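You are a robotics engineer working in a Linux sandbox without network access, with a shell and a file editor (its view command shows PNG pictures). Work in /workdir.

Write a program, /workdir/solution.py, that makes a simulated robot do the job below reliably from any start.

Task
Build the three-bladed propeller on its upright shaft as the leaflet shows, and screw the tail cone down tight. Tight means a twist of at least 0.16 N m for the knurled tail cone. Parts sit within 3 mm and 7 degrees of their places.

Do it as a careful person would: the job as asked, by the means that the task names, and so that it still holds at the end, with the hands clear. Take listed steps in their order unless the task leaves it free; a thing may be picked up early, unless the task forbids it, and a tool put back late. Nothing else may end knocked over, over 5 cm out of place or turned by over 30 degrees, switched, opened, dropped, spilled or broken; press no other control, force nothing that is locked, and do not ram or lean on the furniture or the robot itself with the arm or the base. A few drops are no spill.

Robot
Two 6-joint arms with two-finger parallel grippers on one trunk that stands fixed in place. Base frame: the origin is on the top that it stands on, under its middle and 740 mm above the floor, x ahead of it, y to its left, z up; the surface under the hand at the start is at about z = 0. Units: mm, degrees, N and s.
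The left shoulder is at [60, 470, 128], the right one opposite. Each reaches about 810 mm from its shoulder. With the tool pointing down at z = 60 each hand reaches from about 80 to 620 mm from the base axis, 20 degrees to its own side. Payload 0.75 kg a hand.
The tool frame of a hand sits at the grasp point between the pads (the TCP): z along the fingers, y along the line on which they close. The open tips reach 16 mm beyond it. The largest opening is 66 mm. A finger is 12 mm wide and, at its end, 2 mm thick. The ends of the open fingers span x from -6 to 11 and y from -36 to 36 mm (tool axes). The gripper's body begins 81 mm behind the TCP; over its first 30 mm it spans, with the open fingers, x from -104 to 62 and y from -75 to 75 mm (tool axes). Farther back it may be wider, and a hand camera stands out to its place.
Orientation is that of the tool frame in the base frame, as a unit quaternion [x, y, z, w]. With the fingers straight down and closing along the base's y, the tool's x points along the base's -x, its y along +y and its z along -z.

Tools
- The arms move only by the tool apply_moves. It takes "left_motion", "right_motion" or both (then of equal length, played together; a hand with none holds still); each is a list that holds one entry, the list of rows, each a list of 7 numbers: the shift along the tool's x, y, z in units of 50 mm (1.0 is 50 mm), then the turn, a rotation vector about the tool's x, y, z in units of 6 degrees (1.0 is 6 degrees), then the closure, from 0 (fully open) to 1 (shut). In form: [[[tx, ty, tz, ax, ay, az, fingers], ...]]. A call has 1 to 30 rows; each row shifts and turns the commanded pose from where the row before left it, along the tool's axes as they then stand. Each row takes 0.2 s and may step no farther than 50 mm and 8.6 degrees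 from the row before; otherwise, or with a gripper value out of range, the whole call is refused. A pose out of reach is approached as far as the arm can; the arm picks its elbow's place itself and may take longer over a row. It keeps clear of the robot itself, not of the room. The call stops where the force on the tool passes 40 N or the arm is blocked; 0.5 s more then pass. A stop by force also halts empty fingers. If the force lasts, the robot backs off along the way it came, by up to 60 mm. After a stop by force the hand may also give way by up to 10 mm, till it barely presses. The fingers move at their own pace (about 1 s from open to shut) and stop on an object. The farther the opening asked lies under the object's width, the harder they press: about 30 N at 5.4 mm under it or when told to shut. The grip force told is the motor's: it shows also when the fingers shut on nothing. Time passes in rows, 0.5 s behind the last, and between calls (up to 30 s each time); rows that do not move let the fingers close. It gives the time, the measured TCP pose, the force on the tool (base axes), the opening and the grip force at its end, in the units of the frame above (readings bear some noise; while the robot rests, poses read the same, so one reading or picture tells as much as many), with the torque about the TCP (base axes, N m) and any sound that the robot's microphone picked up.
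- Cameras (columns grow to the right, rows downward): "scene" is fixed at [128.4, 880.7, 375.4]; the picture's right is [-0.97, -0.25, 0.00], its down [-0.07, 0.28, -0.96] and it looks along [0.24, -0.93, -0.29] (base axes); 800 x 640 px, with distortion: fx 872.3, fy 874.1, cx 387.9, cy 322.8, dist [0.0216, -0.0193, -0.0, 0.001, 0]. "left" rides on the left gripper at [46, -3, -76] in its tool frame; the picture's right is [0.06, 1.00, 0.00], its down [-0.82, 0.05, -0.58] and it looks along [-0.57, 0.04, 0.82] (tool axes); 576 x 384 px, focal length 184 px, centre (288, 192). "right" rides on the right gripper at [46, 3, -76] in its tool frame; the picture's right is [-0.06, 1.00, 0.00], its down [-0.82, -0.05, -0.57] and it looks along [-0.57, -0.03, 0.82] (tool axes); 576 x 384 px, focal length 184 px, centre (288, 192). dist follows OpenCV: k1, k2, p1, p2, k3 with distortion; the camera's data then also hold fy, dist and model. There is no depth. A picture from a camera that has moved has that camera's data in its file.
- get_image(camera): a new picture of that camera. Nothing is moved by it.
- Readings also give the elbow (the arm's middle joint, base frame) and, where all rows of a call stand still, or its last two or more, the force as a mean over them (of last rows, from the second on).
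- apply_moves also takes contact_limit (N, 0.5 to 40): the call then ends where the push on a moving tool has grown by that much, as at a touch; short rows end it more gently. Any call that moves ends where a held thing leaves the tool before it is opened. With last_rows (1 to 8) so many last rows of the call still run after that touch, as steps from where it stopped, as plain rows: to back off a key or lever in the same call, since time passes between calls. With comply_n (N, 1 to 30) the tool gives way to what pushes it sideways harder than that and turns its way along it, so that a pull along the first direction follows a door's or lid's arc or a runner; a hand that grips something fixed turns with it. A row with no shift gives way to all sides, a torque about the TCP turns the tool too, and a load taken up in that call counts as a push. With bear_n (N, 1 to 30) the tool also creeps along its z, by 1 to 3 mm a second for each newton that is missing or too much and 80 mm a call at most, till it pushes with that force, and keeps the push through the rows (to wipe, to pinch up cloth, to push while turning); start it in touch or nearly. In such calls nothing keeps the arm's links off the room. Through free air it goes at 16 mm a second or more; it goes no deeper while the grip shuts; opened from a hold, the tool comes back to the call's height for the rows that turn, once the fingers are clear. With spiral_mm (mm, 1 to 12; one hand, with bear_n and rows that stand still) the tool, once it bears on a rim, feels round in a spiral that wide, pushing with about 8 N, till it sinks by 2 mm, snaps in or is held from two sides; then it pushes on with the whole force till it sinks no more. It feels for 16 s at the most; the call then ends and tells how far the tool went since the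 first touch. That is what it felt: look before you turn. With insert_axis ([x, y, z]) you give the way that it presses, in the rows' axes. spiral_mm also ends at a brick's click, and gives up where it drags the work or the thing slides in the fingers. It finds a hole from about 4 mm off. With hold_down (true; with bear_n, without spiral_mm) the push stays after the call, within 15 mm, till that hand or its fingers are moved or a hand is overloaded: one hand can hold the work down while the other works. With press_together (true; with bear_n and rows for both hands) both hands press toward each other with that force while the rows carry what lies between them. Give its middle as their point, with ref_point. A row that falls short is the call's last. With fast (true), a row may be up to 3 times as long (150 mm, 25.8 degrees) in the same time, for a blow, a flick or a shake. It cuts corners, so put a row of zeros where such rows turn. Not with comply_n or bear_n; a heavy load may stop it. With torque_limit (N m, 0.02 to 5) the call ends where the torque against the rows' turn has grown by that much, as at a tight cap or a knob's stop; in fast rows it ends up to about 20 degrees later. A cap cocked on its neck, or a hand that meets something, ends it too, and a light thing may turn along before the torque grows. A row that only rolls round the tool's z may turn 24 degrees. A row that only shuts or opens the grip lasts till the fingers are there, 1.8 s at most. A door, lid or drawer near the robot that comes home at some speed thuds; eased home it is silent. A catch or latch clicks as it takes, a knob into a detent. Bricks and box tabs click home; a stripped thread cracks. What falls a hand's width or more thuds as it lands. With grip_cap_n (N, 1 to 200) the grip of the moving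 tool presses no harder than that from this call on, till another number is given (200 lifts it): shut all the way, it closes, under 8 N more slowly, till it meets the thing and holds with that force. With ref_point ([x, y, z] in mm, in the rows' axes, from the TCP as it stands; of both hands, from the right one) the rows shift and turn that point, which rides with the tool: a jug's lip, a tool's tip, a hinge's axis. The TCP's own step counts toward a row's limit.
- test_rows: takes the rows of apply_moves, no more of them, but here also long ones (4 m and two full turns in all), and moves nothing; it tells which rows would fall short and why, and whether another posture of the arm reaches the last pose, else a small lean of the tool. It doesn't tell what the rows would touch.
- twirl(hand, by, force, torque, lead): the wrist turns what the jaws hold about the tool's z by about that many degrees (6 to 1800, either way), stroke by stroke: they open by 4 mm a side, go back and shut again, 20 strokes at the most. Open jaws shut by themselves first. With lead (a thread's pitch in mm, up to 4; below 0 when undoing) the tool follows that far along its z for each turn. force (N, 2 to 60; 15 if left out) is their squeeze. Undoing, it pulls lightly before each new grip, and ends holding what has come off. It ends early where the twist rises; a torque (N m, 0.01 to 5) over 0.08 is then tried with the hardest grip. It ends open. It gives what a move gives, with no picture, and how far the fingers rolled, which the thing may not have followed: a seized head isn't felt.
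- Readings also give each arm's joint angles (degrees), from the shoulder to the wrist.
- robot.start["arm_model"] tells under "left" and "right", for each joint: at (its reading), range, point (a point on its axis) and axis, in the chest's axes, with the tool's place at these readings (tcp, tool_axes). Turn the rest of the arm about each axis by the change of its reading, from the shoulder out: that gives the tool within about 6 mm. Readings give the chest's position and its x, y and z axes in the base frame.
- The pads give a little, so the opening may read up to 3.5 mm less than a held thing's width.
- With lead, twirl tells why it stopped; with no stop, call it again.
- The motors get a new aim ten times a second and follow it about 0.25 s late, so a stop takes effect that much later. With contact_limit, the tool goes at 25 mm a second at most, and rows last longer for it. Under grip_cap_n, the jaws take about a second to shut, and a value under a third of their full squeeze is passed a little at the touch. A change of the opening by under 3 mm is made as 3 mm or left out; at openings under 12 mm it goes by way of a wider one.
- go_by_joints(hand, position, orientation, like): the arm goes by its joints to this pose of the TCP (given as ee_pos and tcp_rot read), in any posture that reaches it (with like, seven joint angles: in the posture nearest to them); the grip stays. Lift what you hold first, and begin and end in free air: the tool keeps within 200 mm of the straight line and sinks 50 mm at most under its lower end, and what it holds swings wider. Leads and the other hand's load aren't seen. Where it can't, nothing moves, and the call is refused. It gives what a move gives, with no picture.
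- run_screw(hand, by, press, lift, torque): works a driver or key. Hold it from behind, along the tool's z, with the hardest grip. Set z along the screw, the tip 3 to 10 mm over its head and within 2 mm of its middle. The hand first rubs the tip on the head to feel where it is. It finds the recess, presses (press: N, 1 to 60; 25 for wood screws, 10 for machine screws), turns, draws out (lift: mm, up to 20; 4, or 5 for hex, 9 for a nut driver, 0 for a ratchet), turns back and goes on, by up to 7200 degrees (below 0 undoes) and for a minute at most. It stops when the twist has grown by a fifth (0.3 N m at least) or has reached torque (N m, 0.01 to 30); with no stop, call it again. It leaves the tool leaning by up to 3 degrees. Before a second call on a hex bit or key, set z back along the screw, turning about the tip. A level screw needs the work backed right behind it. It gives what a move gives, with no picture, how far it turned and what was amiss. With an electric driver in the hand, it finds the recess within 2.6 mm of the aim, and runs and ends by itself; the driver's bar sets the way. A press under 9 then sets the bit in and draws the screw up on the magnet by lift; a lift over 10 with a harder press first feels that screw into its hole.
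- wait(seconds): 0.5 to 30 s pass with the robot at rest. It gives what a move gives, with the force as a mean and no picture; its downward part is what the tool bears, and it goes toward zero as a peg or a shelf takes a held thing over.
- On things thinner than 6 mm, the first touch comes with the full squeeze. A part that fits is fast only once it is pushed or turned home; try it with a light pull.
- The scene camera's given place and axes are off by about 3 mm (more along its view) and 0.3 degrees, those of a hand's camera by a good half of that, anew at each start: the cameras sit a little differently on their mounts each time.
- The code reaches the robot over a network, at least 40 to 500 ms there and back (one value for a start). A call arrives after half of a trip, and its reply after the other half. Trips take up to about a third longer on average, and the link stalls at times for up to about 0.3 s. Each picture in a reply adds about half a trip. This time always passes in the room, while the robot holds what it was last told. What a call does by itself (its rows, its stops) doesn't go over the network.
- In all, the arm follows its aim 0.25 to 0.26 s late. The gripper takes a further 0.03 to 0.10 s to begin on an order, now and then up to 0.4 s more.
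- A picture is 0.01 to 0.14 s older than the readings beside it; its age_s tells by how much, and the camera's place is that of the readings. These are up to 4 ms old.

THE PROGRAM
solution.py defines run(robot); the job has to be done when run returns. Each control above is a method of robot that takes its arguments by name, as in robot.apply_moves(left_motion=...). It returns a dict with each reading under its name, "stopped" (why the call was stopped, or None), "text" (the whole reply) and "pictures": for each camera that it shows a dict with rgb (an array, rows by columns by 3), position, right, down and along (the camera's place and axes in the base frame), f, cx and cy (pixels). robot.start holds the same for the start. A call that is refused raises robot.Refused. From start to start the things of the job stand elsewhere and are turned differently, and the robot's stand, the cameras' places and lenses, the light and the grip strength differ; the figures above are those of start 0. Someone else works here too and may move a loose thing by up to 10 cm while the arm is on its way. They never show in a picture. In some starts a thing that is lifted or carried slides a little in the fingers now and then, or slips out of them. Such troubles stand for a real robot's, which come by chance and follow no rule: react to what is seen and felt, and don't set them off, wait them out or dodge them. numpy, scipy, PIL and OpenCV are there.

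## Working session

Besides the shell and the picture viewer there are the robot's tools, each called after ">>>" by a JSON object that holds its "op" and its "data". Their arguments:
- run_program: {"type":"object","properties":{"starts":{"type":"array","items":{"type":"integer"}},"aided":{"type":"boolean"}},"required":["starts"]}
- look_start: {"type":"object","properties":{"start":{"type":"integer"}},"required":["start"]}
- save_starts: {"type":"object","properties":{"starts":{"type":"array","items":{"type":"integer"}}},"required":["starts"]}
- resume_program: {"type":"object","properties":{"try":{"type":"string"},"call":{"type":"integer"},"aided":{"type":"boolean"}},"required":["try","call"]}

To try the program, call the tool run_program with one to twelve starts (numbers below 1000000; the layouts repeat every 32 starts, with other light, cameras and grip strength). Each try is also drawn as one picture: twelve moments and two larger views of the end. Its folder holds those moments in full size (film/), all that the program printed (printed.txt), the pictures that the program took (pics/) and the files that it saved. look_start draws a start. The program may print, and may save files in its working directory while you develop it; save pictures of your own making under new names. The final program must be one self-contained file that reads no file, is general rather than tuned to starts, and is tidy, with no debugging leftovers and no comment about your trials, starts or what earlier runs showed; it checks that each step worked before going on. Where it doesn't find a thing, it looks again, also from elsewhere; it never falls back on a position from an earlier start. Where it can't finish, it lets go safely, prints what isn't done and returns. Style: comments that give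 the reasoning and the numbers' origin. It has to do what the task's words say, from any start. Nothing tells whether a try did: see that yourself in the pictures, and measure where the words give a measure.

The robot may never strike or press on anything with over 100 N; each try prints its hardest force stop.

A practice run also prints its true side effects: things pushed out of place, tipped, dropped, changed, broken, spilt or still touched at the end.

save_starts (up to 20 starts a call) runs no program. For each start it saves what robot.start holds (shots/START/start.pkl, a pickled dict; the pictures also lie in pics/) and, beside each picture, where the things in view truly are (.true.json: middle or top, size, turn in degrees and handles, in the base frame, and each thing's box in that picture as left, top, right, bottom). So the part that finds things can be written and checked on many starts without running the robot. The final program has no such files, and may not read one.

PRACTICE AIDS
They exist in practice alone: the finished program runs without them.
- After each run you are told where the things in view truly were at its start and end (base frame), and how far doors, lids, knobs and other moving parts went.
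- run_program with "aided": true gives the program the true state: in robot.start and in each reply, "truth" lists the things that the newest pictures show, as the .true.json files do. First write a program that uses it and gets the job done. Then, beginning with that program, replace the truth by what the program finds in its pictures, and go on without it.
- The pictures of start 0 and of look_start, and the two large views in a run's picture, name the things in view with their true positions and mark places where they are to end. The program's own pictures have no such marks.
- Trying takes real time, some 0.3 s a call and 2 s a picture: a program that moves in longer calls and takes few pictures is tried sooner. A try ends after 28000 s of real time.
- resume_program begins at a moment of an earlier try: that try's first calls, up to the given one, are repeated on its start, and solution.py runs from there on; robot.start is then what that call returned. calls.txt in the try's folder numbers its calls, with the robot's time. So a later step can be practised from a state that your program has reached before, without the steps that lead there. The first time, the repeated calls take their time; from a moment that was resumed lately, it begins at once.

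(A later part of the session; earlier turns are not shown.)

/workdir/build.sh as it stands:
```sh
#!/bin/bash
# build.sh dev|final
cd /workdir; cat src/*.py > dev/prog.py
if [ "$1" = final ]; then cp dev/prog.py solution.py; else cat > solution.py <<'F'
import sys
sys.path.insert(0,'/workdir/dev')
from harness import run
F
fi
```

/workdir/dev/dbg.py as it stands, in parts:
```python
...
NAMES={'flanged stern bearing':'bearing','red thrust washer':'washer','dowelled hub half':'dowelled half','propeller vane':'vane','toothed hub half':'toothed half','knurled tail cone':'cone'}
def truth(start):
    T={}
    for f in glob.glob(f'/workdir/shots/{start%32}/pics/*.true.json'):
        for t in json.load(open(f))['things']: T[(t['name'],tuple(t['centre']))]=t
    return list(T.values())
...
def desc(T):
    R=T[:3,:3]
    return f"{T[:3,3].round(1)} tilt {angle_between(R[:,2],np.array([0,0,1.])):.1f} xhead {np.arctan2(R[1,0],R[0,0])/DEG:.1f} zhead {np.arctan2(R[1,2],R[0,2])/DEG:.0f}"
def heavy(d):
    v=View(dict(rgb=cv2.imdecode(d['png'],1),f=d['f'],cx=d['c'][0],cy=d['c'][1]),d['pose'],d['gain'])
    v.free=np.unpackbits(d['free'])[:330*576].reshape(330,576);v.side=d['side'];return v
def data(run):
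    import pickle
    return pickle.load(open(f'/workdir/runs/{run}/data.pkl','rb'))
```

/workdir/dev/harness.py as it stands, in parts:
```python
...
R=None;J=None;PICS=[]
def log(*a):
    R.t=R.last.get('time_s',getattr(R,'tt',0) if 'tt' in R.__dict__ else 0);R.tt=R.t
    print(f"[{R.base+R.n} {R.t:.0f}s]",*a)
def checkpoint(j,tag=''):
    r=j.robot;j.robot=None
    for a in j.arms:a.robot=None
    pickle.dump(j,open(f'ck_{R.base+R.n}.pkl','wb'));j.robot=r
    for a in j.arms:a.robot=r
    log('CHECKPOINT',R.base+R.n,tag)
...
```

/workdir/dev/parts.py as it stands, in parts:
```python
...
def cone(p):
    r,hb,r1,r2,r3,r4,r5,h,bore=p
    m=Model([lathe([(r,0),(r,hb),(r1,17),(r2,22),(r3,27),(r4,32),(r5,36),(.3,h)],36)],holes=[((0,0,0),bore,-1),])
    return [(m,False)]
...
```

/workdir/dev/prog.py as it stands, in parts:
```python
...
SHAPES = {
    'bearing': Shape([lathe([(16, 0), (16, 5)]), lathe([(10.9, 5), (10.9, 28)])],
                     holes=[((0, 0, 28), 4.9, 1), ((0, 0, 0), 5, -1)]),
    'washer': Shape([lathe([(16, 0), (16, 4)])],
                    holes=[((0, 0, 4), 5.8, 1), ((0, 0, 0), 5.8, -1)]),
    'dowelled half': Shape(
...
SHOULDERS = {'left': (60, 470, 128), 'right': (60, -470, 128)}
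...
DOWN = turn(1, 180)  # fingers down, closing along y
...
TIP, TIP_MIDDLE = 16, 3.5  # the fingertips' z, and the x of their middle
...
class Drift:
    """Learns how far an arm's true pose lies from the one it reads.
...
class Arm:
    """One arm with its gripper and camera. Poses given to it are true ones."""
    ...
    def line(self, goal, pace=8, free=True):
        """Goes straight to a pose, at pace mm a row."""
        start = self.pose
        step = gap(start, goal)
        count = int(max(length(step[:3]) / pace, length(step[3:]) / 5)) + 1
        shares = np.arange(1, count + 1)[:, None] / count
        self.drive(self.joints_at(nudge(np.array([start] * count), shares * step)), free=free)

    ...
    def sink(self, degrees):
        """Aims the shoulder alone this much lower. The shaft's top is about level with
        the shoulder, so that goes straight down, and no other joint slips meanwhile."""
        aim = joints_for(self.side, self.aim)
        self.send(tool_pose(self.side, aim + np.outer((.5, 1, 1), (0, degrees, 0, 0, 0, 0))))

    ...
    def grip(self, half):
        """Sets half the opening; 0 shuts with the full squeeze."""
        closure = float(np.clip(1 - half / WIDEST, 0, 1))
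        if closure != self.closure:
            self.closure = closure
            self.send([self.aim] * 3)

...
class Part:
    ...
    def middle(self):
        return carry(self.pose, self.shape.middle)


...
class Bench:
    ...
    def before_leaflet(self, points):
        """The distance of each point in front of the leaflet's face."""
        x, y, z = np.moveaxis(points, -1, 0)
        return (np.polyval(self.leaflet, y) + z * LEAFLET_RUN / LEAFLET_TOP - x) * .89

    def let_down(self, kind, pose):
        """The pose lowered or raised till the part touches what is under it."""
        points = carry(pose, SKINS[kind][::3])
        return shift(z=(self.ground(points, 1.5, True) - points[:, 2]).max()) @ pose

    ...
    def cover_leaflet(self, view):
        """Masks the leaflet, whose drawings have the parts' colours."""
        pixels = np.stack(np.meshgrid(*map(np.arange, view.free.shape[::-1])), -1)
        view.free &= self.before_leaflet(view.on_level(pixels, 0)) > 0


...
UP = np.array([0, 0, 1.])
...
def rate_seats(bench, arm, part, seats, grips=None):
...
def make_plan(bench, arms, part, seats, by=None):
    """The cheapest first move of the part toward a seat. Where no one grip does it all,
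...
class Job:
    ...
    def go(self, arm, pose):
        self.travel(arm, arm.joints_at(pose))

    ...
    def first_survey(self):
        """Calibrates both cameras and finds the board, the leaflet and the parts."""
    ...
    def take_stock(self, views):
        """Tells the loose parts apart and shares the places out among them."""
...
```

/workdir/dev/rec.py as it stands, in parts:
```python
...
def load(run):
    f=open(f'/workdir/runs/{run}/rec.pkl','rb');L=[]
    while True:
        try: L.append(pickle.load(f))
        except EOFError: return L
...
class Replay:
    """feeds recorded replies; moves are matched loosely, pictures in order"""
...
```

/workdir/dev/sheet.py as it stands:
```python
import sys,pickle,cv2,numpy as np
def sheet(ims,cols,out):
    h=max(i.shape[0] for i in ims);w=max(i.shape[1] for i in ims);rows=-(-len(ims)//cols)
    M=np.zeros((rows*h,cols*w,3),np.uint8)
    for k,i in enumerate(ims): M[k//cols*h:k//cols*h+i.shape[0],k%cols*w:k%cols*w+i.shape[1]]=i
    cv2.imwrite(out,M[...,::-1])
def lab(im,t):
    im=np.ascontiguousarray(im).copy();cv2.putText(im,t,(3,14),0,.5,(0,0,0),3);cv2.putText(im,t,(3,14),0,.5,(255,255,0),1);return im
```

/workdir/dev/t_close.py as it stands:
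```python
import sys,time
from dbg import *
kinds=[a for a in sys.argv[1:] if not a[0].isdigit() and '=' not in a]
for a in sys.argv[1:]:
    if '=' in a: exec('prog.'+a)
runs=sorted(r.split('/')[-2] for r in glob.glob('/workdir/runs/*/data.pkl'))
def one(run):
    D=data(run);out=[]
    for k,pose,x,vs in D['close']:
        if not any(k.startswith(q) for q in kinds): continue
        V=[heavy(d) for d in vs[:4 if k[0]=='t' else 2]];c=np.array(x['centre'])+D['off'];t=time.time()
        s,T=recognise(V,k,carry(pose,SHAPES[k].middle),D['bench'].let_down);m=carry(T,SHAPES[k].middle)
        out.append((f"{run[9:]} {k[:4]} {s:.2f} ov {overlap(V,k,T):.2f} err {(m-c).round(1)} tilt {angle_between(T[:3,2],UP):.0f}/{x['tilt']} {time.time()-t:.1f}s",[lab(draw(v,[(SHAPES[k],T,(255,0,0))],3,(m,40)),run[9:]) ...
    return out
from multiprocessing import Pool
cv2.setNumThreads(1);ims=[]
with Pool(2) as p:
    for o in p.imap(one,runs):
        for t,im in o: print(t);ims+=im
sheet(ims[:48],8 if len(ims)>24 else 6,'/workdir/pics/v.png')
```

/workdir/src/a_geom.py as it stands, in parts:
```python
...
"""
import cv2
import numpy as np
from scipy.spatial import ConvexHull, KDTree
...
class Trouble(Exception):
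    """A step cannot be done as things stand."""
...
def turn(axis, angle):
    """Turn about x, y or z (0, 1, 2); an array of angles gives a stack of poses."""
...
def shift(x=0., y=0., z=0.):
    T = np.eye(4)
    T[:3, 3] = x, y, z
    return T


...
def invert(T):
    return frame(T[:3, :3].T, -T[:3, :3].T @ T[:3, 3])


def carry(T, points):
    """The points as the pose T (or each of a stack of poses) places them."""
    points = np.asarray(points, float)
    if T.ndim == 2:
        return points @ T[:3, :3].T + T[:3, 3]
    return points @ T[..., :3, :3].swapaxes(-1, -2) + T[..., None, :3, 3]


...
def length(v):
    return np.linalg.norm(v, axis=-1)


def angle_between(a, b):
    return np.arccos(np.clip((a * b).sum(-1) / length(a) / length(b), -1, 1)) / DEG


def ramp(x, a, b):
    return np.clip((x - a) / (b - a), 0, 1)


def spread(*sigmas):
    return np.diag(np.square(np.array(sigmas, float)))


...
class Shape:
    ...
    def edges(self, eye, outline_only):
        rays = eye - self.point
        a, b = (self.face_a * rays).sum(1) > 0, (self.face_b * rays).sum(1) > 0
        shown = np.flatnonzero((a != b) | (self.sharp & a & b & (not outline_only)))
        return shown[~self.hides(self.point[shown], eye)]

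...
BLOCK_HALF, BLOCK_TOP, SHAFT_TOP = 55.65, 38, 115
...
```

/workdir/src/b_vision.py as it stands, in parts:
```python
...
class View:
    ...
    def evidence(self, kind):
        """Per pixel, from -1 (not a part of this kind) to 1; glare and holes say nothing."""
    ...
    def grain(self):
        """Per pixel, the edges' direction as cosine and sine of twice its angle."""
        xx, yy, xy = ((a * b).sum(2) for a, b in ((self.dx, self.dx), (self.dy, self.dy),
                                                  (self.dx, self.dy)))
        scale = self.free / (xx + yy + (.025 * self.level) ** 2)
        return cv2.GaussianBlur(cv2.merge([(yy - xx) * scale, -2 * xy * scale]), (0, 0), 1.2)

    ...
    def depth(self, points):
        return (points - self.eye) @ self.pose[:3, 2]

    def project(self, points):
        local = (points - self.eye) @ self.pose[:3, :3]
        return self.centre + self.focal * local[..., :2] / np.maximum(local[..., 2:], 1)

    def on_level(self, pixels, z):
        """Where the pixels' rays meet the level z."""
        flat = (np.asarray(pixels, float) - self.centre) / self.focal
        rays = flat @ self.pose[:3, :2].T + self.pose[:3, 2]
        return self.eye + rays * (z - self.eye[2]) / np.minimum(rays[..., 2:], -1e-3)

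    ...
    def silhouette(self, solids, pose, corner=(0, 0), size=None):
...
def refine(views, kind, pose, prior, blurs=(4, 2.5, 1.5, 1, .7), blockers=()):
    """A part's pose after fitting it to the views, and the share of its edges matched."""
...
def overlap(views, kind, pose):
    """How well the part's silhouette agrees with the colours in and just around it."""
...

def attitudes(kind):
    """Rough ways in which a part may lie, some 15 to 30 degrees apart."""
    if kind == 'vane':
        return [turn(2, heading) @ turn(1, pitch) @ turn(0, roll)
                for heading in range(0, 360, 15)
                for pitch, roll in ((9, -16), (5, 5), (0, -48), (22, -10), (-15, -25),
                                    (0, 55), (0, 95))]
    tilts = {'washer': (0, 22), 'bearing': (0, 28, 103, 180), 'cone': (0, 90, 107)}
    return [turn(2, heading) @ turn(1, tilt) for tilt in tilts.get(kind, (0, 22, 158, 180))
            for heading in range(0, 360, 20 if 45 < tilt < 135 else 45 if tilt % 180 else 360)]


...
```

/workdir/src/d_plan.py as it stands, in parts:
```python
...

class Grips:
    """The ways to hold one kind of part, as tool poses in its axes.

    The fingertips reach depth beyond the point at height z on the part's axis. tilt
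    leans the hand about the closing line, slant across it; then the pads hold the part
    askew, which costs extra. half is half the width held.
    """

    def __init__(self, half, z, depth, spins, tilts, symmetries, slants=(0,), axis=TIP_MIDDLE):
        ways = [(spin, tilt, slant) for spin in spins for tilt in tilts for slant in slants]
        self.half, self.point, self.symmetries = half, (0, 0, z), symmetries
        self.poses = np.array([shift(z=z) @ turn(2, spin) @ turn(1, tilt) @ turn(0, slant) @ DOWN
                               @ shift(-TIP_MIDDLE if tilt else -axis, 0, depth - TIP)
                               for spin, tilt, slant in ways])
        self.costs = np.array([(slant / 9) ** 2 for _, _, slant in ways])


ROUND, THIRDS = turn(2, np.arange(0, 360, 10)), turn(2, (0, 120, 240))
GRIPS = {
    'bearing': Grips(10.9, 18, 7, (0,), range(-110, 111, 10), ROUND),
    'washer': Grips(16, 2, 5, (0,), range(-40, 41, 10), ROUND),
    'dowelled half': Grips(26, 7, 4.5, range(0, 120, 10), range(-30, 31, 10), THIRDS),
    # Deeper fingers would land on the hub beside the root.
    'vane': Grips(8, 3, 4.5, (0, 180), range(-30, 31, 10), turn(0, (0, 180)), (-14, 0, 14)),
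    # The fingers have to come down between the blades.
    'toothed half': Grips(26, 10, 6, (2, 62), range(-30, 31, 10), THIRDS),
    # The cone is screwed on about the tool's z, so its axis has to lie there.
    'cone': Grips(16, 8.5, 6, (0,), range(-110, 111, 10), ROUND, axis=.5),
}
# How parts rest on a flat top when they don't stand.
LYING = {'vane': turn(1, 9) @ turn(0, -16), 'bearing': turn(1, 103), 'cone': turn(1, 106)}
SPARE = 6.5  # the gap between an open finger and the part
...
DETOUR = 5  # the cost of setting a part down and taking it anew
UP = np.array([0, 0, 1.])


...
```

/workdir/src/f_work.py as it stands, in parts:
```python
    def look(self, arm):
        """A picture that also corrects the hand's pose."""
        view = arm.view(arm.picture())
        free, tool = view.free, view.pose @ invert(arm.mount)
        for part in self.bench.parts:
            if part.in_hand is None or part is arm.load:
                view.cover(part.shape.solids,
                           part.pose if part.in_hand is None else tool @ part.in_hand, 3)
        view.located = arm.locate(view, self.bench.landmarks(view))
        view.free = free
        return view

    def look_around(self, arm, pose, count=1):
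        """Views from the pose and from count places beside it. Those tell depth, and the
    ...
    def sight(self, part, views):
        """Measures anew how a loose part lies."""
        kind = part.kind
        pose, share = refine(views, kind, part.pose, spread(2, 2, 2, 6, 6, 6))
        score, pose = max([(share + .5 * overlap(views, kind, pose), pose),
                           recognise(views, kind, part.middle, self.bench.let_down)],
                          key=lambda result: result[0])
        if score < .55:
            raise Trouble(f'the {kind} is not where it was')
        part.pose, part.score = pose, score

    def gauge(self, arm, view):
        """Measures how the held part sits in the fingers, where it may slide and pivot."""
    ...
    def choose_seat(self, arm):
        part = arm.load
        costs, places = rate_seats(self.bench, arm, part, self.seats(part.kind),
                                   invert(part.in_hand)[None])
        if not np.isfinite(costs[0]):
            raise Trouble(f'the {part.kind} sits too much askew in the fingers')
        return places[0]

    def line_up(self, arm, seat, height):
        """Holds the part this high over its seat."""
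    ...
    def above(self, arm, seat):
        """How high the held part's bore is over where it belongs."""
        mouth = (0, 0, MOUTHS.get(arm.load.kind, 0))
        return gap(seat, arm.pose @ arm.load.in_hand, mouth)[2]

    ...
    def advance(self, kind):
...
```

View /workdir/pics/v.png

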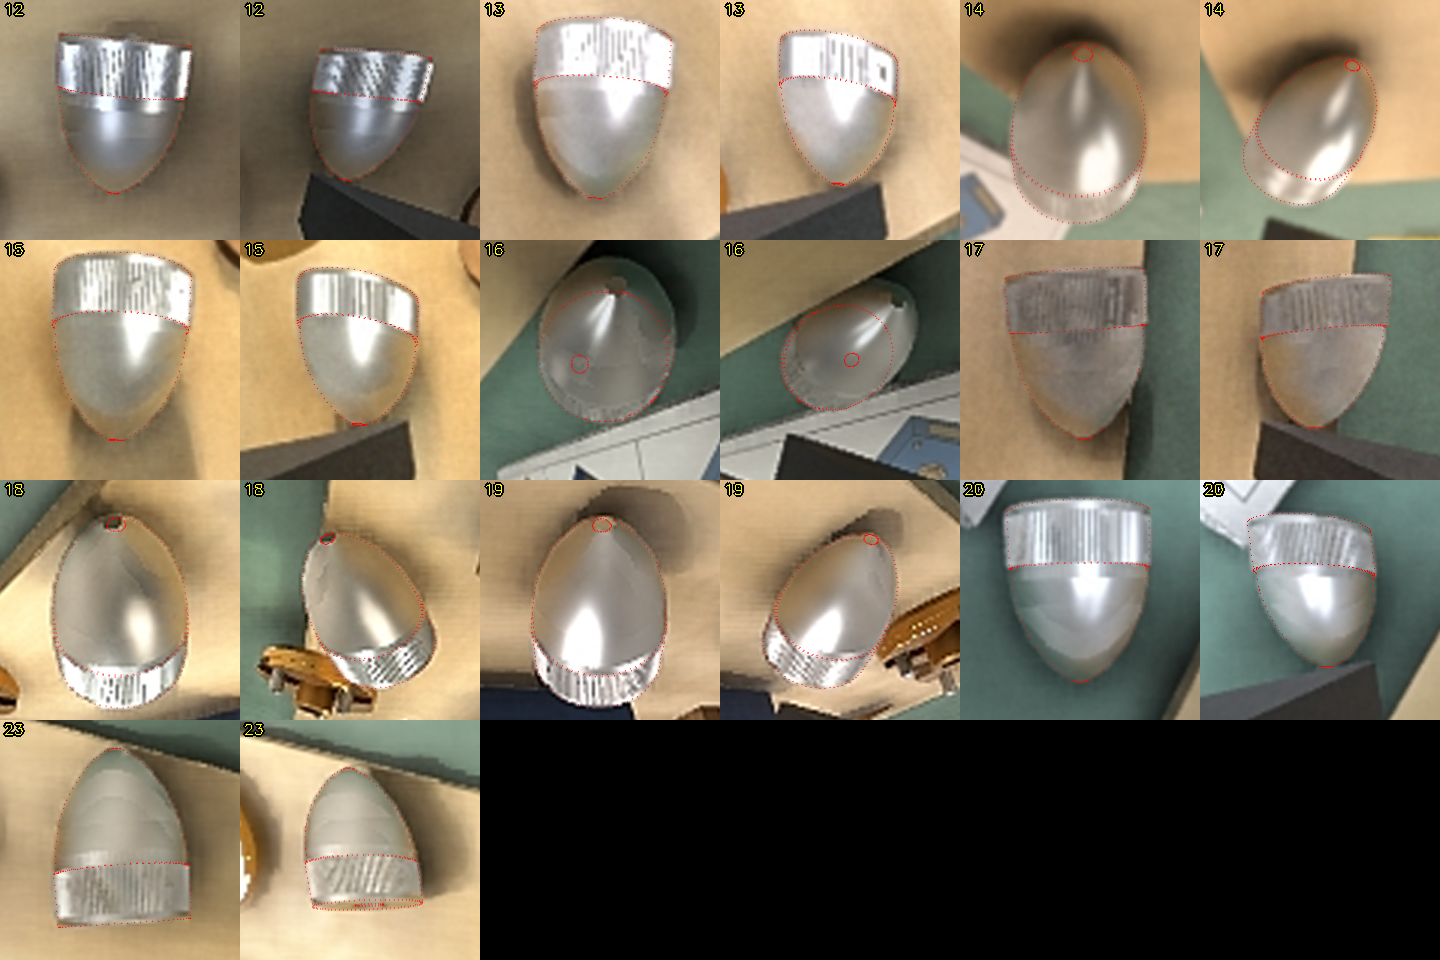

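```bash
cd /workdir/dev && export OMP_NUM_THREADS=1 OPENBLAS_NUM_THREADS=1 && cat > t_stock.py <<'E'
import sys,time,pickle
from dbg import *
for a in sys.argv[1:]:
    if '=' in a: exec('prog.'+a)
def get(s):
    if s<12:
        b,arms,V=pickle.load(open(f'/tmp/sv{s}.pkl','rb'))
    else:
        D=data(glob.glob(f'/workdir/runs/01[45]_start{s}')[0].split('/')[-1]);b=D['bench'];V=[heavy(d) for d in D['survey']]
    return b,V
def one(start):
    b,V=get(start);j=Job.__new__(Job);j.bench=b;b.parts=[];t=time.time()
    guesses=j.take_stock(V)
    T=truth(start);bl=[x for x in T if 'block' in x['name']]
    out=f"{start} t={time.time()-t:.0f} "
    off=b.board[:3,3]-np.r_[bl[0]['centre'][:2],0]
    fake=[g for g in guesses if all(length(g.middle-np.array(x['centre'])-off)>25 for x in T if x['name'] in NAMES)]
    out+=' '.join(f"{p.kind[:2]}{p.score:.2f}" for p in b.parts)+"  fakes "+' '.join(f"{g.kind[:4]}:{g.score:.2f}@{g.middle.round()}" for g in sorted(fake,key=lambda g:-g.score)[:2])
    for x in T:
        if x['name'] in NAMES:
            k=NAMES[x['name']];c=np.array(x['centre'])+off
            G=sorted([g for g in guesses if length(g.middle-c)<25],key=lambda g:-g.score)
            P=[p for p in b.parts if p.kind==k and length(p.middle-c)<25]
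            ti=P and angle_between(P[0].pose[:3,2],UP)
            ok=P and length(P[0].middle-c)<3 and (k in('vane','washer') or abs(ti-x['tilt'])<15)
            if not ok or (len([g for g in G if g.kind!=k]) and P[0].score-[g for g in G if g.kind!=k][0].score<.1): out+=f"\n   {'ok ' if ok else 'BAD'} {k:14s} {x['centre']} tilt {x['tilt']} "+(f"{(P[0].middle-c).round(1)} {ti:.0f} " if P else 'MISSING ')+' '.join(f"{g.kind[:4]}:{g.score:.2f}" for g in G[:4])
    pickle.dump(b,open(f'/tmp/bench{start}.pkl','wb'))
    return out
if __name__=='__main__':
    from multiprocessing import Pool
    cv2.setNumThreads(1)
    with Pool(2) as p:
        for o in p.imap(one,[int(a) for a in sys.argv[1:] if a.isdigit()] or range(24)): print(o,flush=True)
E
python t_stock.py
cat > t22.py <<'E'
from dbg import *
D=data('014_start16')
for k,pose,x,vs in D['close']:
    if k=='cone':
        V=[heavy(d) for d in vs[:2]];c=np.array(x['centre'])+D['off'];R=[]
        for h in range(0,360,15):
            A=turn(2,h)@turn(1,90);T=shift(*c-carry(A,SHAPES[k].middle))@A
            T,s=refine(V,k,T,spread(2,2,2,5,5,5),(3,2,1.3,1,.7));R.append((s,overlap(V,k,T),T))
        for s,o,T in sorted(R,key=lambda r:-r[0])[:3]: print(s,o,desc(T),carry(T,SHAPES[k].middle)-c)
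E
python t22.py
```

```text
0 t=18 to1.21 va1.12 wa1.12 va1.10 be1.06 va1.05 do1.02 co0.72  fakes cone:0.50@[ 49. 376.  14.] bear:0.39@[320. -98.  33.]
1 t=16 wa1.17 to1.13 va1.08 va1.08 do1.06 va1.05 be0.78 co0.75  fakes cone:0.41@[ 53. 381.  10.] bear:0.33@[ 203. -130.   20.]
   BAD bearing        [183.0, 269.0, 14.0] tilt 103 [ 2.8 -1.   1.3] 93 bear:0.78 dowe:0.17 toot:0.10
2 t=19 to1.13 wa1.11 va1.09 do1.01 va1.00 va0.92 be0.91 co0.75  fakes bear:0.43@[371. 348.  13.] bear:0.42@[371. 349.  13.]
   BAD cone           [448.0, -154.0, 14.0] tilt 110 [2.1 3.9 4.8] 86 cone:0.75
3 t=18 to1.12 wa1.11 va1.09 be1.06 va1.01 va0.99 do0.93 co0.57  fakes cone:0.40@[ 33. 387.  13.] bear:0.35@[249. 498.  17.]
   BAD cone           [434.0, 87.0, 26.0] tilt 107 [7.1 1.3 5.3] 95 cone:0.57
4 t=15 va1.15 to1.11 va1.06 wa1.05 va0.97 be0.85 do0.79 co0.70  fakes bear:0.46@[366. 340.  16.] dowe:0.43@[357. 351.   9.]
   BAD dowelled half  [435.0, -79.0, 18.0] tilt 21 [-2.7 -0.4 -6.5] 165 dowe:0.79 toot:0.71 bear:0.56 vane:0.47
5 t=15 wa1.13 to1.11 va1.11 va1.08 be0.96 do0.96 va0.95 co0.65  fakes cone:0.59@[ 45. 384.  20.] dowe:0.43@[258. 439.  11.]
   ok  toothed half   [462.0, -15.0, 22.0] tilt 0 [-0.4 -0.8  1.4] 2 toot:1.11 dowe:1.06 vane:0.68 bear:0.42
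   BAD cone           [491.0, -93.0, 14.0] tilt 110 [ 2.6 -4.2 -5.8] 95 cone:0.65
6 t=15 va1.10 wa1.09 va1.03 to1.02 do0.95 va0.94 be0.93 co0.78  fakes cone:0.51@[53.  2. 12.] cone:0.09@[339.  -4.  30.]
   ok  toothed half   [484.0, 30.0, 18.0] tilt 20 [-0.3 -0.3 -0.4] 21 toot:1.02 vane:0.92 dowe:0.90 bear:0.35
7 t=15 va1.12 va1.12 wa1.12 be1.06 do1.05 to0.99 va0.90 co0.69  fakes cone:0.53@[ 70. 379.  12.] cone:0.20@[306.  -6.  28.]
   BAD cone           [427.0, 256.0, 26.0] tilt 107 [-1.1 -3.3  0.3] 96 cone:0.69
8 t=21 va1.13 wa1.13 to1.09 va1.07 do0.95 va0.89 co0.88 be0.87  fakes dowe:0.42@[403. 400.   8.] vane:0.41@[393. 407.  12.]
   ok  toothed half   [360.0, 190.0, 22.0] tilt 0 [ 0.1 -0.  -0.2] 1 toot:1.09 dowe:1.00 vane:0.72 bear:0.39
9 t=21 to1.19 va1.16 va1.13 wa1.10 va1.10 be1.09 do0.97 co0.97  fakes cone:0.56@[123. 506.  20.] cone:0.27@[ 62. 374.  11.]
   BAD cone           [512.0, 185.0, 14.0] tilt 110 [ 2.8 -0.   2.5] 103 cone:0.97
10 t=18 to1.14 va1.10 va1.09 wa1.09 va0.95 be0.93 co0.61 do0.58  fakes cone:0.07@[331.  13.  27.] cone:-0.00@[206. -27.  21.]
   BAD dowelled half  [481.0, 146.0, 19.0] tilt 24 [-2.7 -0.2 -6.5] 163 toot:0.62 dowe:0.58 vane:0.56 bear:0.51
   ok  toothed half   [438.0, 305.0, 22.0] tilt 0 [-0. -0.  0.] 0 toot:1.14 dowe:1.05 vane:0.65 bear:0.51
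11 t=17 va1.15 wa1.11 to1.09 va1.06 va1.05 do0.98 be0.94 co0.67  fakes vane:0.44@[345. 358.  14.] toot:0.42@[352. 351.  11.]
   ok  toothed half   [370.0, -59.0, 22.0] tilt 0 [-0.   0.1  0.3] 1 toot:1.09 dowe:0.99 vane:0.62 bear:0.40
   BAD cone           [379.0, 56.0, 26.0] tilt 107 [ 8.  -2.9  3.6] 95 cone:0.67
12 t=17 wa1.17 va1.09 be1.08 va1.06 va1.06 do1.03 to0.93 co0.61  fakes dowe:0.39@[394. 405.   8.] toot:0.37@[392. 404.  13.]
   BAD cone           [407.0, 151.0, 26.0] tilt 107 [ 7.7 -1.7  5.3] 94 cone:0.61
13 t=18 to1.10 wa1.08 va1.07 va1.02 do1.01 be0.94 va0.93 co0.67  fakes cone:0.42@[ 74. 380.  12.] cone:0.24@[243. 323.  24.]
   ok  toothed half   [443.0, 294.0, 22.0] tilt 0 [ 0.1 -0.  -0.5] 1 toot:1.10 dowe:1.03 vane:0.71 bear:0.51
14 t=16 va1.09 to1.05 va1.04 wa1.02 va1.02 be1.02 do0.93 co0.61  fakes cone:-0.00@[319.  -7.  23.] cone:-0.05@[ 431. -187.   18.]
   ok  toothed half   [461.0, 82.0, 22.0] tilt 0 [-0.1 -0.   0.6] 1 toot:1.05 dowe:0.97 vane:0.76 bear:0.41
   BAD cone           [440.0, 250.0, 26.0] tilt 107 [3.7 6.1 4.9] 89 cone:0.61
15 t=24 wa1.16 va1.10 be1.00 va1.00 va0.99 to0.99 do0.96 co0.78  fakes bear:0.41@[409. 405.  13.] toot:0.37@[395. 409.  13.]
16 t=19 to1.17 va1.13 wa1.11 va1.10 va1.08 do1.04 be0.99 co0.83  fakes cone:0.27@[ 69. 384.  12.] cone:0.17@[242.  97.  25.]
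17 t=26 va1.17 to1.16 va1.15 va1.14 wa1.14 do0.99 be0.98 co0.67  fakes cone:0.25@[ 84. 391.  23.] cone:0.02@[320. -40.  48.]
18 t=26 to1.16 wa1.15 va1.14 do0.98 va0.97 va0.94 co0.75 be0.72  fakes cone:0.45@[  52. -368.   11.] vane:0.40@[258. 443.  23.]
   BAD bearing        [188.0, 187.0, 14.0] tilt 103 [ 2.  -1.5  1.9] 93 bear:0.72 dowe:0.09 toot:0.05 vane:-0.04
   ok  toothed half   [402.0, 101.0, 22.0] tilt 0 [0.1 0.  0.7] 1 toot:1.16 dowe:1.07 vane:0.60 bear:0.32
19 t=25 to1.17 wa1.10 va1.08 va1.07 be0.93 do0.93 va0.93 co0.70  fakes dowe:0.50@[391. 402.  19.] toot:0.47@[398. 404.  12.]
20 t=24 to1.15 wa1.14 va1.05 do1.00 be0.97 va0.94 va0.91 co0.85  fakes bear:0.45@[410. 400.  17.] cone:0.45@[ 80. 386.  22.]
21 t=28 va1.18 to1.16 va1.14 wa1.11 va1.07 be1.02 do0.88 co0.83  fakes cone:0.46@[ 86. 393.  12.] bear:0.45@[370. 409.  17.]
   ok  toothed half   [372.0, 102.0, 22.0] tilt 0 [-0.2  0.1  0.5] 2 toot:1.16 dowe:1.07 vane:0.72 bear:0.45
22 t=23 to1.18 va1.15 wa1.10 va1.09 be1.07 va1.07 co0.85 do0.57  fakes cone:0.55@[124. 503.  19.] bear:0.44@[ 228. -167.   28.]
   BAD dowelled half  [479.0, 291.0, 20.0] tilt 27 [-2.7  0.4 -8.9] 159 dowe:0.57 toot:0.57 vane:0.51 bear:0.49
23 t=26 wa1.11 be1.11 to1.10 va1.07 va1.07 va1.06 do0.99 co0.69  fakes cone:0.54@[127. 509.  20.] bear:0.27@[ 193. -131.   20.]
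   ok  toothed half   [447.0, 249.0, 22.0] tilt 0 [-0.2 -0.1 -0.1] 1 toot:1.10 dowe:1.00 vane:0.65 bear:0.48
0.5099043049076458 0.4114823335980476 [487.9 223.1  16.5] tilt 90.1 xhead 12.8 zhead 109 [-0.18  0.14  0.47]
0.5068244964840204 0.4114561357242162 [488.1 223.3  16.5] tilt 90.0 xhead 20.3 zhead 109 [-0.28  0.26  0.52]
0.5042698024904743 0.4124548453348373 [488.2 223.4  16.5] tilt 89.9 xhead 153.9 zhead 110 [-0.38  0.26  0.55]
```

```bash
cd /workdir && export OMP_NUM_THREADS=1 OPENBLAS_NUM_THREADS=1 && python - <<'E'
p='src/b_vision.py';s=open(p).read()
i=s.index('def attitudes(kind)')
s=s[:i]+'''# The tilts in which the turned parts come to rest, free or leaning on an edge, each with
# the lead in score that it needs to be believed.
HALF_TILTS = {0: 0, 22: 0, 158: .15, 180: .1}
TILTS = {'bearing': {0: 0, 28: 0, 103: 0, 180: .05}, 'washer': {0: 0, 22: 0},
         'dowelled half': HALF_TILTS, 'toothed half': HALF_TILTS,
         'cone': {0: 0, 90: .05, 107: 0}}
UP = np.array([0, 0, 1.])


def attitudes(kind):
    """Families of rough ways in which a part may lie, some 15 to 30 degrees apart."""
    if kind == 'vane':
        return [turn(2, np.arange(0, 360, 15)) @ turn(1, pitch) @ turn(0, roll)
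                for pitch, roll in ((9, -16), (5, 5), (0, -48), (22, -10), (-15, -25),
                                    (0, 55), (0, 95))]
    return [turn(2, np.arange(0, 360, 15 if 45 < tilt < 135 else 30 if tilt % 180 else 360))
            @ turn(1, tilt) for tilt in TILTS[kind]]


def merit(views, kind, pose, share, let_down):
    """A pose's score: near 1 for a brass part that is there, 0.7 to 0.9 for the cone."""
    tilt = angle_between(pose[:3, 2], UP)
    oddity = min((lead + .15 * ramp(abs(tilt - usual), 5, 25)
                  for usual, lead in TILTS.get(kind, {}).items()), default=0)
    afloat = abs(pose[2, 3] - let_down(kind, pose)[2, 3])
    return share + .5 * overlap(views, kind, pose) - oddity - .2 * ramp(afloat, 2, 12)


def stencil(view, shape, pose, centre, half):
    """The shape's silhouette and the direction of its edges, to be laid over a view's
    evidence and grain. An edge counts as much as a strip of colour 9 mm wide."""
    image = np.zeros((2 * half + 1, 2 * half + 1, 3), np.float32)
    image[..., 0] = view.silhouette(shape.solids, pose, centre - half, image.shape[:2])
    index = shape.edges(carry(invert(pose), view.eye), False)
    pixels = view.project(carry(pose, shape.point[index]))
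    along = view.project(carry(pose, shape.point[index] + shape.tangent[index])) - pixels
    twice = 2 * np.arctan2(along[:, 1], along[:, 0])
    weight = 9 * shape.weight[index] * length(along) * view.focal / view.depth(pose[:3, 3])
    x, y = np.int32(pixels - centre + half + .5).clip(0, 2 * half).T
    np.add.at(image[..., 1:], (y, x), weight[:, None] * np.c_[np.cos(twice), np.sin(twice)])
    return image


def recognise(views, kind, spot, let_down, reach=22):
    """The best score and pose for a part of this kind within reach of a spot.

    Stencils of all attitudes are slid over the first view, and let_down rests each pose
    on what lies under it. The best few are then fitted to the edges in all views.
    """
    shape, view = SHAPES[kind], views[0]
    scale = view.focal / view.depth(spot)
    half = int(1.5 * scale * length(shape.hull - shape.middle).max()) + 2
    slack = int(reach * scale)
    centre = view.project(spot).round()
    scene = np.pad(np.dstack([view.evidence(kind), view.grain()]), ((400,), (400,), (0,)))
    scene = cv2.getRectSubPix(scene, (2 * (half + slack) + 1,) * 2, tuple(centre + 400))

    def guess(attitude):
        pose = let_down(kind, shift(*spot - carry(attitude, shape.middle)) @ attitude)
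        middle = carry(pose, shape.middle)
        match = cv2.matchTemplate(scene, stencil(view, shape, pose, view.project(middle), half),
                                  cv2.TM_CCORR)
        _, score, _, at = cv2.minMaxLoc(match)
        for _ in range(2):
            step = view.on_level(centre + at - slack, middle[2]) - middle
            pose = let_down(kind, shift(*step) @ pose)
            middle = carry(pose, shape.middle)
        return score, pose

    def best(count, results):
        return sorted(results, key=lambda result: -result[0])[:count]

    def fitted(pose, blurs):
        prior = spread(4, 4, 1.5, 5, 5, 12) if kind == 'cone' else spread(4, 4, 3, 12, 12, 12)
        pose, share = refine(views, kind, pose, prior, blurs)
        return merit(views, kind, pose, share, let_down), pose

    # The cone's outline is too faint for its stencil alone to tell which way it points.
    guesses = [g for family in attitudes(kind)
               for g in best(12 if kind == 'cone' else 3, map(guess, family))]
    results = []
    for _, pose in best(3, (fitted(pose, (3, 2, 1.3)) for _, pose in best(24 if kind == 'cone' else 9, guesses))):
        if 'half' in kind:  # a silhouette doesn't tell where the channels point
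            pose = best(1, (fitted(pose @ turn(2, spin), (2, 1.3))
                            for spin in range(0, 120, 15)))[0][1]
        results.append(fitted(pose, (2, 1.3, 1, .7)))
    return best(1, results)[0]


'''
open(p,'w').write(s)
p='src/d_plan.py';s=open(p).read()
s=s.replace("UP = np.array([0, 0, 1.])\n","");open(p,'w').write(s)
E
./build.sh dev; cd dev; python t_close.py cone; python t_stock.py | grep -v "ok  tooth"
```

```text
12 cone 0.86 ov 0.71 err [-0.3  0.5 -0.2] tilt 104/107 0.6s
13 cone 0.89 ov 0.72 err [-0.2 -0.4 -0.4] tilt 105/107 0.7s
14 cone 0.75 ov 0.53 err [-0.  -0.8  0.1] tilt 108/107 0.6s
15 cone 0.93 ov 0.67 err [-0.2  0.5  0.4] tilt 104/107 0.6s
16 cone 0.62 ov 0.48 err [  6.4 -20.3  -1.3] tilt 105/90 0.6s
17 cone 0.93 ov 0.70 err [ 0.3 -1.1  1. ] tilt 105/107 0.6s
18 cone 0.86 ov 0.63 err [ 1.  -0.5  0.3] tilt 106/107 0.7s
19 cone 0.92 ov 0.64 err [1.3 1.1 0.4] tilt 106/107 0.6s
20 cone 0.93 ov 0.66 err [ 0.7 -0.8  0.7] tilt 106/107 0.6s
23 cone 0.96 ov 0.69 err [-0.1 -0.1  1.3] tilt 107/107 0.6s
0 t=28 to1.21 va1.12 wa1.12 va1.10 be1.06 va1.05 do1.02 co0.72  fakes bear:0.54@[453. -56.  34.] cone:0.42@[ 50. 374.  16.]
1 t=24 wa1.17 to1.13 va1.08 va1.08 do1.06 va1.05 co0.75 be0.74  fakes cone:0.39@[ 52. 381.  11.] cone:0.01@[ 417. -130.   39.]
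   BAD bearing        [183.0, 269.0, 14.0] tilt 103 [ 2.8 -1.   1.3] 93 bear:0.74 dowe:0.16 toot:0.07
2 t=30 to1.13 wa1.11 va1.09 do1.01 va1.00 va0.92 be0.91 co0.72  fakes bear:0.43@[376. 342.  10.] bear:0.41@[375. 348.  15.]
   BAD cone           [448.0, -154.0, 14.0] tilt 110 [14.   2.7 -0.5] 117 cone:0.72
3 t=28 to1.12 wa1.11 va1.09 be1.06 va1.01 va0.99 do0.93 co0.66  fakes cone:0.42@[ 35. 386.  12.] vane:0.38@[266. 495.  12.]
4 t=24 va1.15 to1.11 va1.06 wa1.05 va0.97 be0.85 do0.80 co0.70  fakes bear:0.45@[369. 345.  16.] dowe:0.38@[356. 349.  15.]
5 t=23 wa1.12 to1.11 va1.11 va1.08 be0.96 do0.96 va0.95 co0.60  fakes cone:0.57@[ 44. 387.  17.] vane:0.41@[269. 441.  25.]
   BAD cone           [491.0, -93.0, 14.0] tilt 110 [ 1.9 -4.  -4.4] 96 cone:0.60
6 t=20 va1.10 wa1.09 va1.03 to1.02 do0.95 va0.94 be0.93 co0.77  fakes cone:0.55@[47. 24. 12.] cone:0.09@[ 218. -117.   12.]
7 t=20 va1.12 va1.12 wa1.12 be1.05 do1.05 to0.99 va0.90 co0.68  fakes cone:0.48@[ 71. 377.  12.] cone:0.20@[306.  -6.  28.]
8 t=26 va1.13 wa1.13 to1.09 va1.07 do0.95 va0.89 co0.88 be0.87  fakes vane:0.48@[398. 405.  15.] dowe:0.37@[400. 397.  14.]
9 t=25 to1.19 va1.16 va1.13 wa1.10 va1.10 be1.09 do0.97 co0.97  fakes cone:0.49@[123. 507.  17.] cone:0.27@[ 65. 372.  12.]
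   BAD cone           [512.0, 185.0, 14.0] tilt 110 [ 2.8 -0.   2.2] 103 cone:0.97
10 t=22 to1.14 va1.10 va1.09 wa1.09 va0.95 be0.93 do0.68 co0.64  fakes bear:0.32@[334. -64.  42.] cone:0.06@[331.  13.  27.]
   ok  dowelled half  [481.0, 146.0, 19.0] tilt 24 [-0.4 -0.   1.1] 21 dowe:0.68 toot:0.59 vane:0.56 bear:0.51
11 t=20 va1.15 wa1.11 to1.09 va1.06 va1.03 do0.95 be0.94 co0.62  fakes vane:0.44@[343. 359.  11.] dowe:0.37@[351. 350.  14.]
   ok  dowelled half  [308.0, 81.0, 27.0] tilt 12 [-0.2  0.6 -0.5] 9 dowe:0.95 toot:0.86 vane:0.56 bear:0.38
   BAD cone           [379.0, 56.0, 26.0] tilt 107 [ 7.9 -2.9  3.4] 94 cone:0.62
12 t=20 wa1.17 va1.09 be1.08 va1.06 va1.06 do1.03 to0.93 co0.64  fakes dowe:0.35@[397. 404.  14.] vane:0.34@[385. 411.  12.]
13 t=21 to1.12 wa1.08 va1.07 va1.02 do1.01 be0.94 va0.93 co0.68  fakes cone:0.42@[ 74. 379.  13.] cone:0.23@[243. 322.  26.]
14 t=18 va1.09 to1.05 va1.04 wa1.02 va1.02 be1.01 do0.93 co0.61  fakes bear:0.31@[432. 155.  29.] cone:0.01@[324.  -6.  28.]
15 t=24 wa1.16 va1.10 be1.00 va1.00 va0.99 to0.99 do0.96 co0.78  fakes bear:0.36@[410. 405.  16.] vane:0.33@[389. 419.  13.]
16 t=17 to1.17 va1.13 wa1.11 va1.10 va1.08 do1.04 be0.99 co0.78  fakes cone:0.24@[ 68. 384.  12.] cone:0.14@[326.   1.  27.]
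17 t=21 va1.17 to1.16 va1.15 va1.14 wa1.14 do0.99 be0.98 co0.67  fakes cone:0.28@[ 83. 390.  13.] cone:0.02@[323. -15.  53.]
18 t=21 to1.16 wa1.15 va1.14 do0.98 va0.97 va0.93 co0.75 be0.68  fakes cone:0.46@[  51. -368.   12.] vane:0.40@[257. 445.  25.]
   BAD bearing        [188.0, 187.0, 14.0] tilt 103 [ 2.  -1.5  1.9] 93 bear:0.68 toot:0.04 vane:-0.04 dowe:-0.06
19 t=21 to1.17 wa1.10 va1.08 va1.07 do0.93 be0.93 va0.93 co0.70  fakes bear:0.40@[411. 393.  18.] dowe:0.38@[400. 405.  13.]
20 t=20 to1.16 wa1.15 va1.05 do1.00 be0.97 va0.94 va0.91 co0.86  fakes cone:0.44@[ 84. 383.  13.] bear:0.43@[415. 397.  16.]
21 t=23 va1.18 to1.16 va1.14 wa1.11 va1.07 be1.03 do0.88 co0.83  fakes cone:0.46@[ 86. 392.  13.] bear:0.43@[ 391. -114.   29.]
22 t=20 to1.18 va1.15 wa1.10 va1.09 be1.07 va1.07 co0.84 do0.65  fakes cone:0.49@[123. 504.  17.] bear:0.40@[ 228. -167.   27.]
   ok  dowelled half  [479.0, 291.0, 20.0] tilt 27 [-0.8 -0.2 -0. ] 22 dowe:0.65 toot:0.56 vane:0.51 bear:0.51
23 t=23 wa1.11 be1.11 to1.09 va1.07 va1.07 va1.06 do0.99 co0.69  fakes cone:0.49@[132. 506.  16.] bear:0.27@[ 201. -136.   28.]
```

```bash
cd /workdir && export OMP_NUM_THREADS=1 OPENBLAS_NUM_THREADS=1 && cat > dev/t_plan.py <<'E'
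from dbg import *
import pickle,time,sys
Z={'bearing':38,'washer':66,'dowelled half':70,'toothed half':82,'cone':102}
kinds=[a for a in sys.argv[1:] if not a[0].isdigit()]
def one(st):
    b=pickle.load(open(f'/tmp/bench{st}.pkl','rb'));arms=[Arm.__new__(Arm) for _ in range(2)];out=f'{st}: '
    for a,s in zip(arms,SHOULDERS): a.side=s;a.drift=Drift(s);a.play=np.zeros(6)
    if st<12: arms=pickle.load(open(f'/tmp/sv{st}.pkl','rb'))[1]
    else: arms=pickle.load(open(f'/tmp/arms{st}.pkl','rb'))
    hub=b.board@shift(z=70)@turn(2,-90);free=[hub@turn(2,s)@shift(17,0,14.8) for s in (0,120,240)];t=time.time()
    for kind in ('bearing','washer','dowelled half','vane','vane','vane','toothed half','cone'):
        seats=free if kind=='vane' else [hub@shift(z=Z[kind]-70)]
        if kinds and kind[:4] not in kinds:
            p=[p for p in b.parts if p.kind==kind and not p.fitted][0];p.fitted=True;p.pose=seats[0]
            if kind=='vane': free=free[1:]
            continue
        out+=f' | {kind[:4]}'
        for it in range(4):
            pl=min((make_plan(b,arms,p,seats) for p in b.parts if p.kind==kind and not p.fitted),key=lambda p:p.cost)
            T=pl.pose@pl.grip;out+=f" {pl.arm.side[0]}{pl.cost:.1f}/{angle_between(T[:3,2],-UP):.0f}"
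            if kinds: out+=f"/g{angle_between(pl.grip[:3,2],-UP):.0f} [{desc(pl.pose)} leaf {b.before_leaflet(pl.part.middle):.0f}]" if it==0 else ''
            if not np.isfinite(pl.cost): pl.part.fitted=True;break
            if pl.rest is None:
                c,places=rate_seats(b,pl.arm,pl.part,seats,pl.grip[None]);pl.part.pose=places[0];pl.part.fitted=True
                free=[s for s in free if length(s[:3,3]-places[0][:3,3])>5 or kind!='vane'];break
            pl.part.pose=pl.rest;out+='>'
    return out+f' {time.time()-t:.0f}s'
if __name__=='__main__':
    from multiprocessing import Pool
    with Pool(2) as p:
        for o in p.imap(one,[int(a) for a in sys.argv[1:] if a.isdigit()] or range(24)): print(o,flush=True)
E
cat > dev/t23.py <<'E'
from dbg import *
from rec import *
import sys
def one(run):
    j=Job(Replay(run));Job.travel=lambda *a,**k:None;j.take_stock=lambda v:None
    for a in j.arms: a.grip=lambda h:None
    j.first_survey()
    for a in j.arms: a.robot=None;del a.grip
    pickle.dump(j.arms,open(f"/tmp/arms{run.split('start')[1]}.pkl",'wb'))
from multiprocessing import Pool
with Pool(2) as p: p.map(one,sys.argv[1:])
E
cd dev; python t23.py $(for i in $(seq 12 23); do echo 014_start$i; done); python t_plan.py cone
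```

```text
0:  | cone l17.2/5/g110 [[439.8 301.3  31.4] tilt 105.1 xhead -178.7 zhead 5 leaf 77]> r12.0/46> l0.8/0 3s
1:  | cone l14.1/48/g60 [[445.4 -64.8  30.1] tilt 104.3 xhead 102.8 zhead 51 leaf 63]> l0.8/0 2s
2:  | cone linf/7/g110 [[ 455.3 -147.6   22.1] tilt 117.0 xhead 171.3 zhead -9 leaf 17] 0s
3:  | cone l17.1/6/g100 [[456.4  98.2  31. ] tilt 105.9 xhead 6.5 zhead -171 leaf 103]> r12.0/46> l0.8/0 3s
4:  | cone r13.1/30/g80 [[ 375.6 -180.7   31.9] tilt 107.4 xhead -123.4 zhead 90 leaf 114]> r0.8/0 2s
5:  | cone linf/14/g110 [[501.3 -72.5  11.8] tilt 96.4 xhead 68.0 zhead -98 leaf 43] 0s
6:  | cone l16.5/6/g100 [[438.1 173.8  31.3] tilt 106.3 xhead 66.9 zhead -113 leaf 115]> r11.4/56> l0.8/0 3s
7:  | cone l12.1/46/g60 [[432.1 273.6  32.1] tilt 106.3 xhead -96.8 zhead -99 leaf 109]> l0.8/0 1s
8:  | cone l25.3/38/g80 [[493.6  10.5  18.9] tilt 103.6 xhead -31.9 zhead 80 leaf 40]> r0.8/0 2s
9:  | cone l21.0/36/g80 [[500.5 161.5  20.6] tilt 103.5 xhead -39.3 zhead 74 leaf 21]> l0.8/0 2s
10:  | cone l13.0/38/g70 [[360.  275.6  30.9] tilt 106.5 xhead -85.5 zhead 125 leaf 173]> l0.8/0 1s
11:  | cone l10.4/34/g60 [[406.2  47.1  30.8] tilt 94.3 xhead -14.0 zhead 165 leaf 82]> r0.8/0 2s
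12:  | cone l11.4/40/g60 [[419.  148.7  29.4] tilt 98.8 xhead 31.9 zhead 161 leaf 127]> r0.8/0 2s
13:  | cone l11.3/46/g60 [[366.8 294.1  31.9] tilt 106.3 xhead -118.8 zhead 57 leaf 152]> l0.8/0 1s
14:  | cone l11.9/41/g60 [[451.5 260.4  29.2] tilt 100.5 xhead -155.2 zhead -121 leaf 82]> l0.8/0 2s
15:  | cone l11.5/46/g60 [[408.5 123.8  31.4] tilt 106.1 xhead -115.4 zhead 64 leaf 109]> r0.8/0 1s
16:  | cone l14.8/31/g60 [[488.4 222.8  15.9] tilt 89.6 xhead -161.0 zhead 111 leaf 49]> l0.8/0 2s
17:  | cone r12.0/55/g50 [[453.4  -3.7  30.4] tilt 104.3 xhead -109.6 zhead -80 leaf 71]> l0.8/0 2s
18:  | cone r17.2/4/g110 [[437.6 -95.1  31.7] tilt 105.6 xhead 128.7 zhead -51 leaf 65]> r12.1/36> r0.8/0 3s
19:  | cone l14.0/49/g60 [[424.8  -8.8  31.2] tilt 105.6 xhead 85.6 zhead 33 leaf 83]> r0.8/0 2s
20:  | cone l13.9/42/g70 [[513.  147.8  21.4] tilt 112.4 xhead -63.9 zhead 117 leaf 34]> r0.8/0 2s
21:  | cone linf/5/g110 [[437.2  91.7  19.6] tilt 105.5 xhead -116.2 zhead 67 leaf 38] 0s
22:  | cone l21.6/30/g100 [[508.9 183.   21.7] tilt 109.2 xhead -160.7 zhead -101 leaf 23]> l12.1/46> l0.8/0 3s
23:  | cone r17.3/5/g110 [[425.8 -42.3  32.6] tilt 105.5 xhead 19.5 zhead 16 leaf 72]> r12.2/46> l0.8/0 3s
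```

```bash
cd /workdir && export OMP_NUM_THREADS=1 OPENBLAS_NUM_THREADS=1 && python - <<'E'
p='src/d_plan.py';s=open(p).read()
a=s.index('class Grips');b=s.index('# How parts rest')
s=s[:a]+'''class Grips:
    """The ways to hold one kind of part, as tool poses in its axes.

    The fingertips reach one of the depths beyond the point at height z on the part's
    axis; the shallower ones hold less well. tilt leans the hand about the closing line,
    slant across it; then the pads hold the part askew. half is half the width held.
    """

    def __init__(self, half, z, depths, spins, tilts, symmetries, slants=(0,), axis=TIP_MIDDLE):
        ways = list(itertools.product(depths, spins, tilts, slants))
        self.half, self.point, self.symmetries = half, (0, 0, z), symmetries
        self.poses = np.array([shift(z=z) @ turn(2, spin) @ turn(1, tilt) @ turn(0, slant) @ DOWN
                               @ shift(-TIP_MIDDLE if tilt else -axis, 0, depth - TIP)
                               for depth, spin, tilt, slant in ways])
        self.costs = np.array([(slant / 9) ** 2 + .8 * (depths[0] - depth)
                               for depth, _, _, slant in ways])


ROUND, THIRDS = turn(2, np.arange(0, 360, 10)), turn(2, (0, 120, 240))
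GRIPS = {
    'bearing': Grips(10.9, 18, (7, 3), (0,), range(-110, 111, 10), ROUND),
    'washer': Grips(16, 2, (6.5, 4, 1.5), (0,), range(-40, 41, 10), ROUND),
    'dowelled half': Grips(26, 7, (4.5,), range(0, 120, 10), range(-30, 31, 10), THIRDS),
    # Deeper fingers would land on the hub beside the root.
    'vane': Grips(8, 3, (4.5,), (0, 180), range(-30, 31, 10), turn(0, (0, 180)), (-14, 0, 14)),
    # The fingers have to come down between the blades.
    'toothed half': Grips(26, 10, (6,), (2, 62), range(-30, 31, 10), THIRDS),
    # The cone is screwed on about the tool's z, so its axis has to lie there.
    'cone': Grips(16, 8.5, (6, 2.5), (0,), range(-110, 111, 10), ROUND, axis=.5),
}
'''+s[b:]
open(p,'w').write(s)
p='src/a_geom.py';s=open(p).read()
s=s.replace('import cv2\n','import itertools\n\nimport cv2\n');open(p,'w').write(s)
p='src/f_work.py';s=open(p).read()
s=s.replace("""        score, pose = max([(share + .5 * overlap(views, kind, pose), pose),""","""        score, pose = max([(merit(views, kind, pose, share, self.bench.let_down), pose),""")
s=s.replace("""        view.free = free
        return view
""","""        view.free = free
        self.bench.cover_leaflet(view)
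        return view
""")
open(p,'w').write(s)
E
./build.sh dev; cd dev; python t_plan.py cone 2 5 21 22 8 9
cat > exp.py <<'E'
from harness import *
def main(j,R):
    def mount(self,arm):
        checkpoint(j,'cone in hand')
        part=arm.load;seat=j.choose_seat(arm);entry=SHAFT_TOP-seat[2,3]
        self.go(arm, shift(z=SHAFT_TOP + 20 - seat[2, 3]) @ seat @ invert(part.in_hand))
        self.gauge(arm, self.look(arm));seat = self.choose_seat(arm)
        arm.line(shift(z=entry + 8) @ seat @ invert(part.in_hand), 5)
        self.line_up(arm, seat, entry + 5.5)
        log('joints',arm.joints);j.seat=seat
        checkpoint(j,'lined up')
        for _ in range(8):
            arm.sink(.5);self.above(arm,seat);log(R.last[arm.side+'_wrist_force'])
        self.gauge(arm, self.look(arm));self.above(arm,seat)
        checkpoint(j,'sunk')
        raise Trouble('stop')
    Job.mount=mount
    for _ in range(5): j.advance('cone')
E
echo "013_start3 360" > resume.txt
```

```text
2:  | cone linf/7/g110 [[ 455.3 -147.6   22.1] tilt 117.0 xhead 171.3 zhead -9 leaf 17] 0s
5:  | cone linf/14/g110 [[501.3 -72.5  11.8] tilt 96.4 xhead 68.0 zhead -98 leaf 43] 0s
21:  | cone l23.3/5/g110 [[437.2  91.7  19.6] tilt 105.5 xhead -116.2 zhead 67 leaf 38]> r11.6/47> r0.8/0 6s
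22:  | cone l21.1/35/g80 [[508.9 183.   21.7] tilt 109.2 xhead 31.9 zhead -101 leaf 23]> l0.8/0 2s
8:  | cone l24.7/57/g50 [[493.6  10.5  18.9] tilt 103.6 xhead 137.5 zhead 80 leaf 40]> r0.8/0 2s
9:  | cone l20.6/36/g80 [[500.5 161.5  20.6] tilt 103.5 xhead -39.3 zhead 74 leaf 21]> l0.8/0 2s
```

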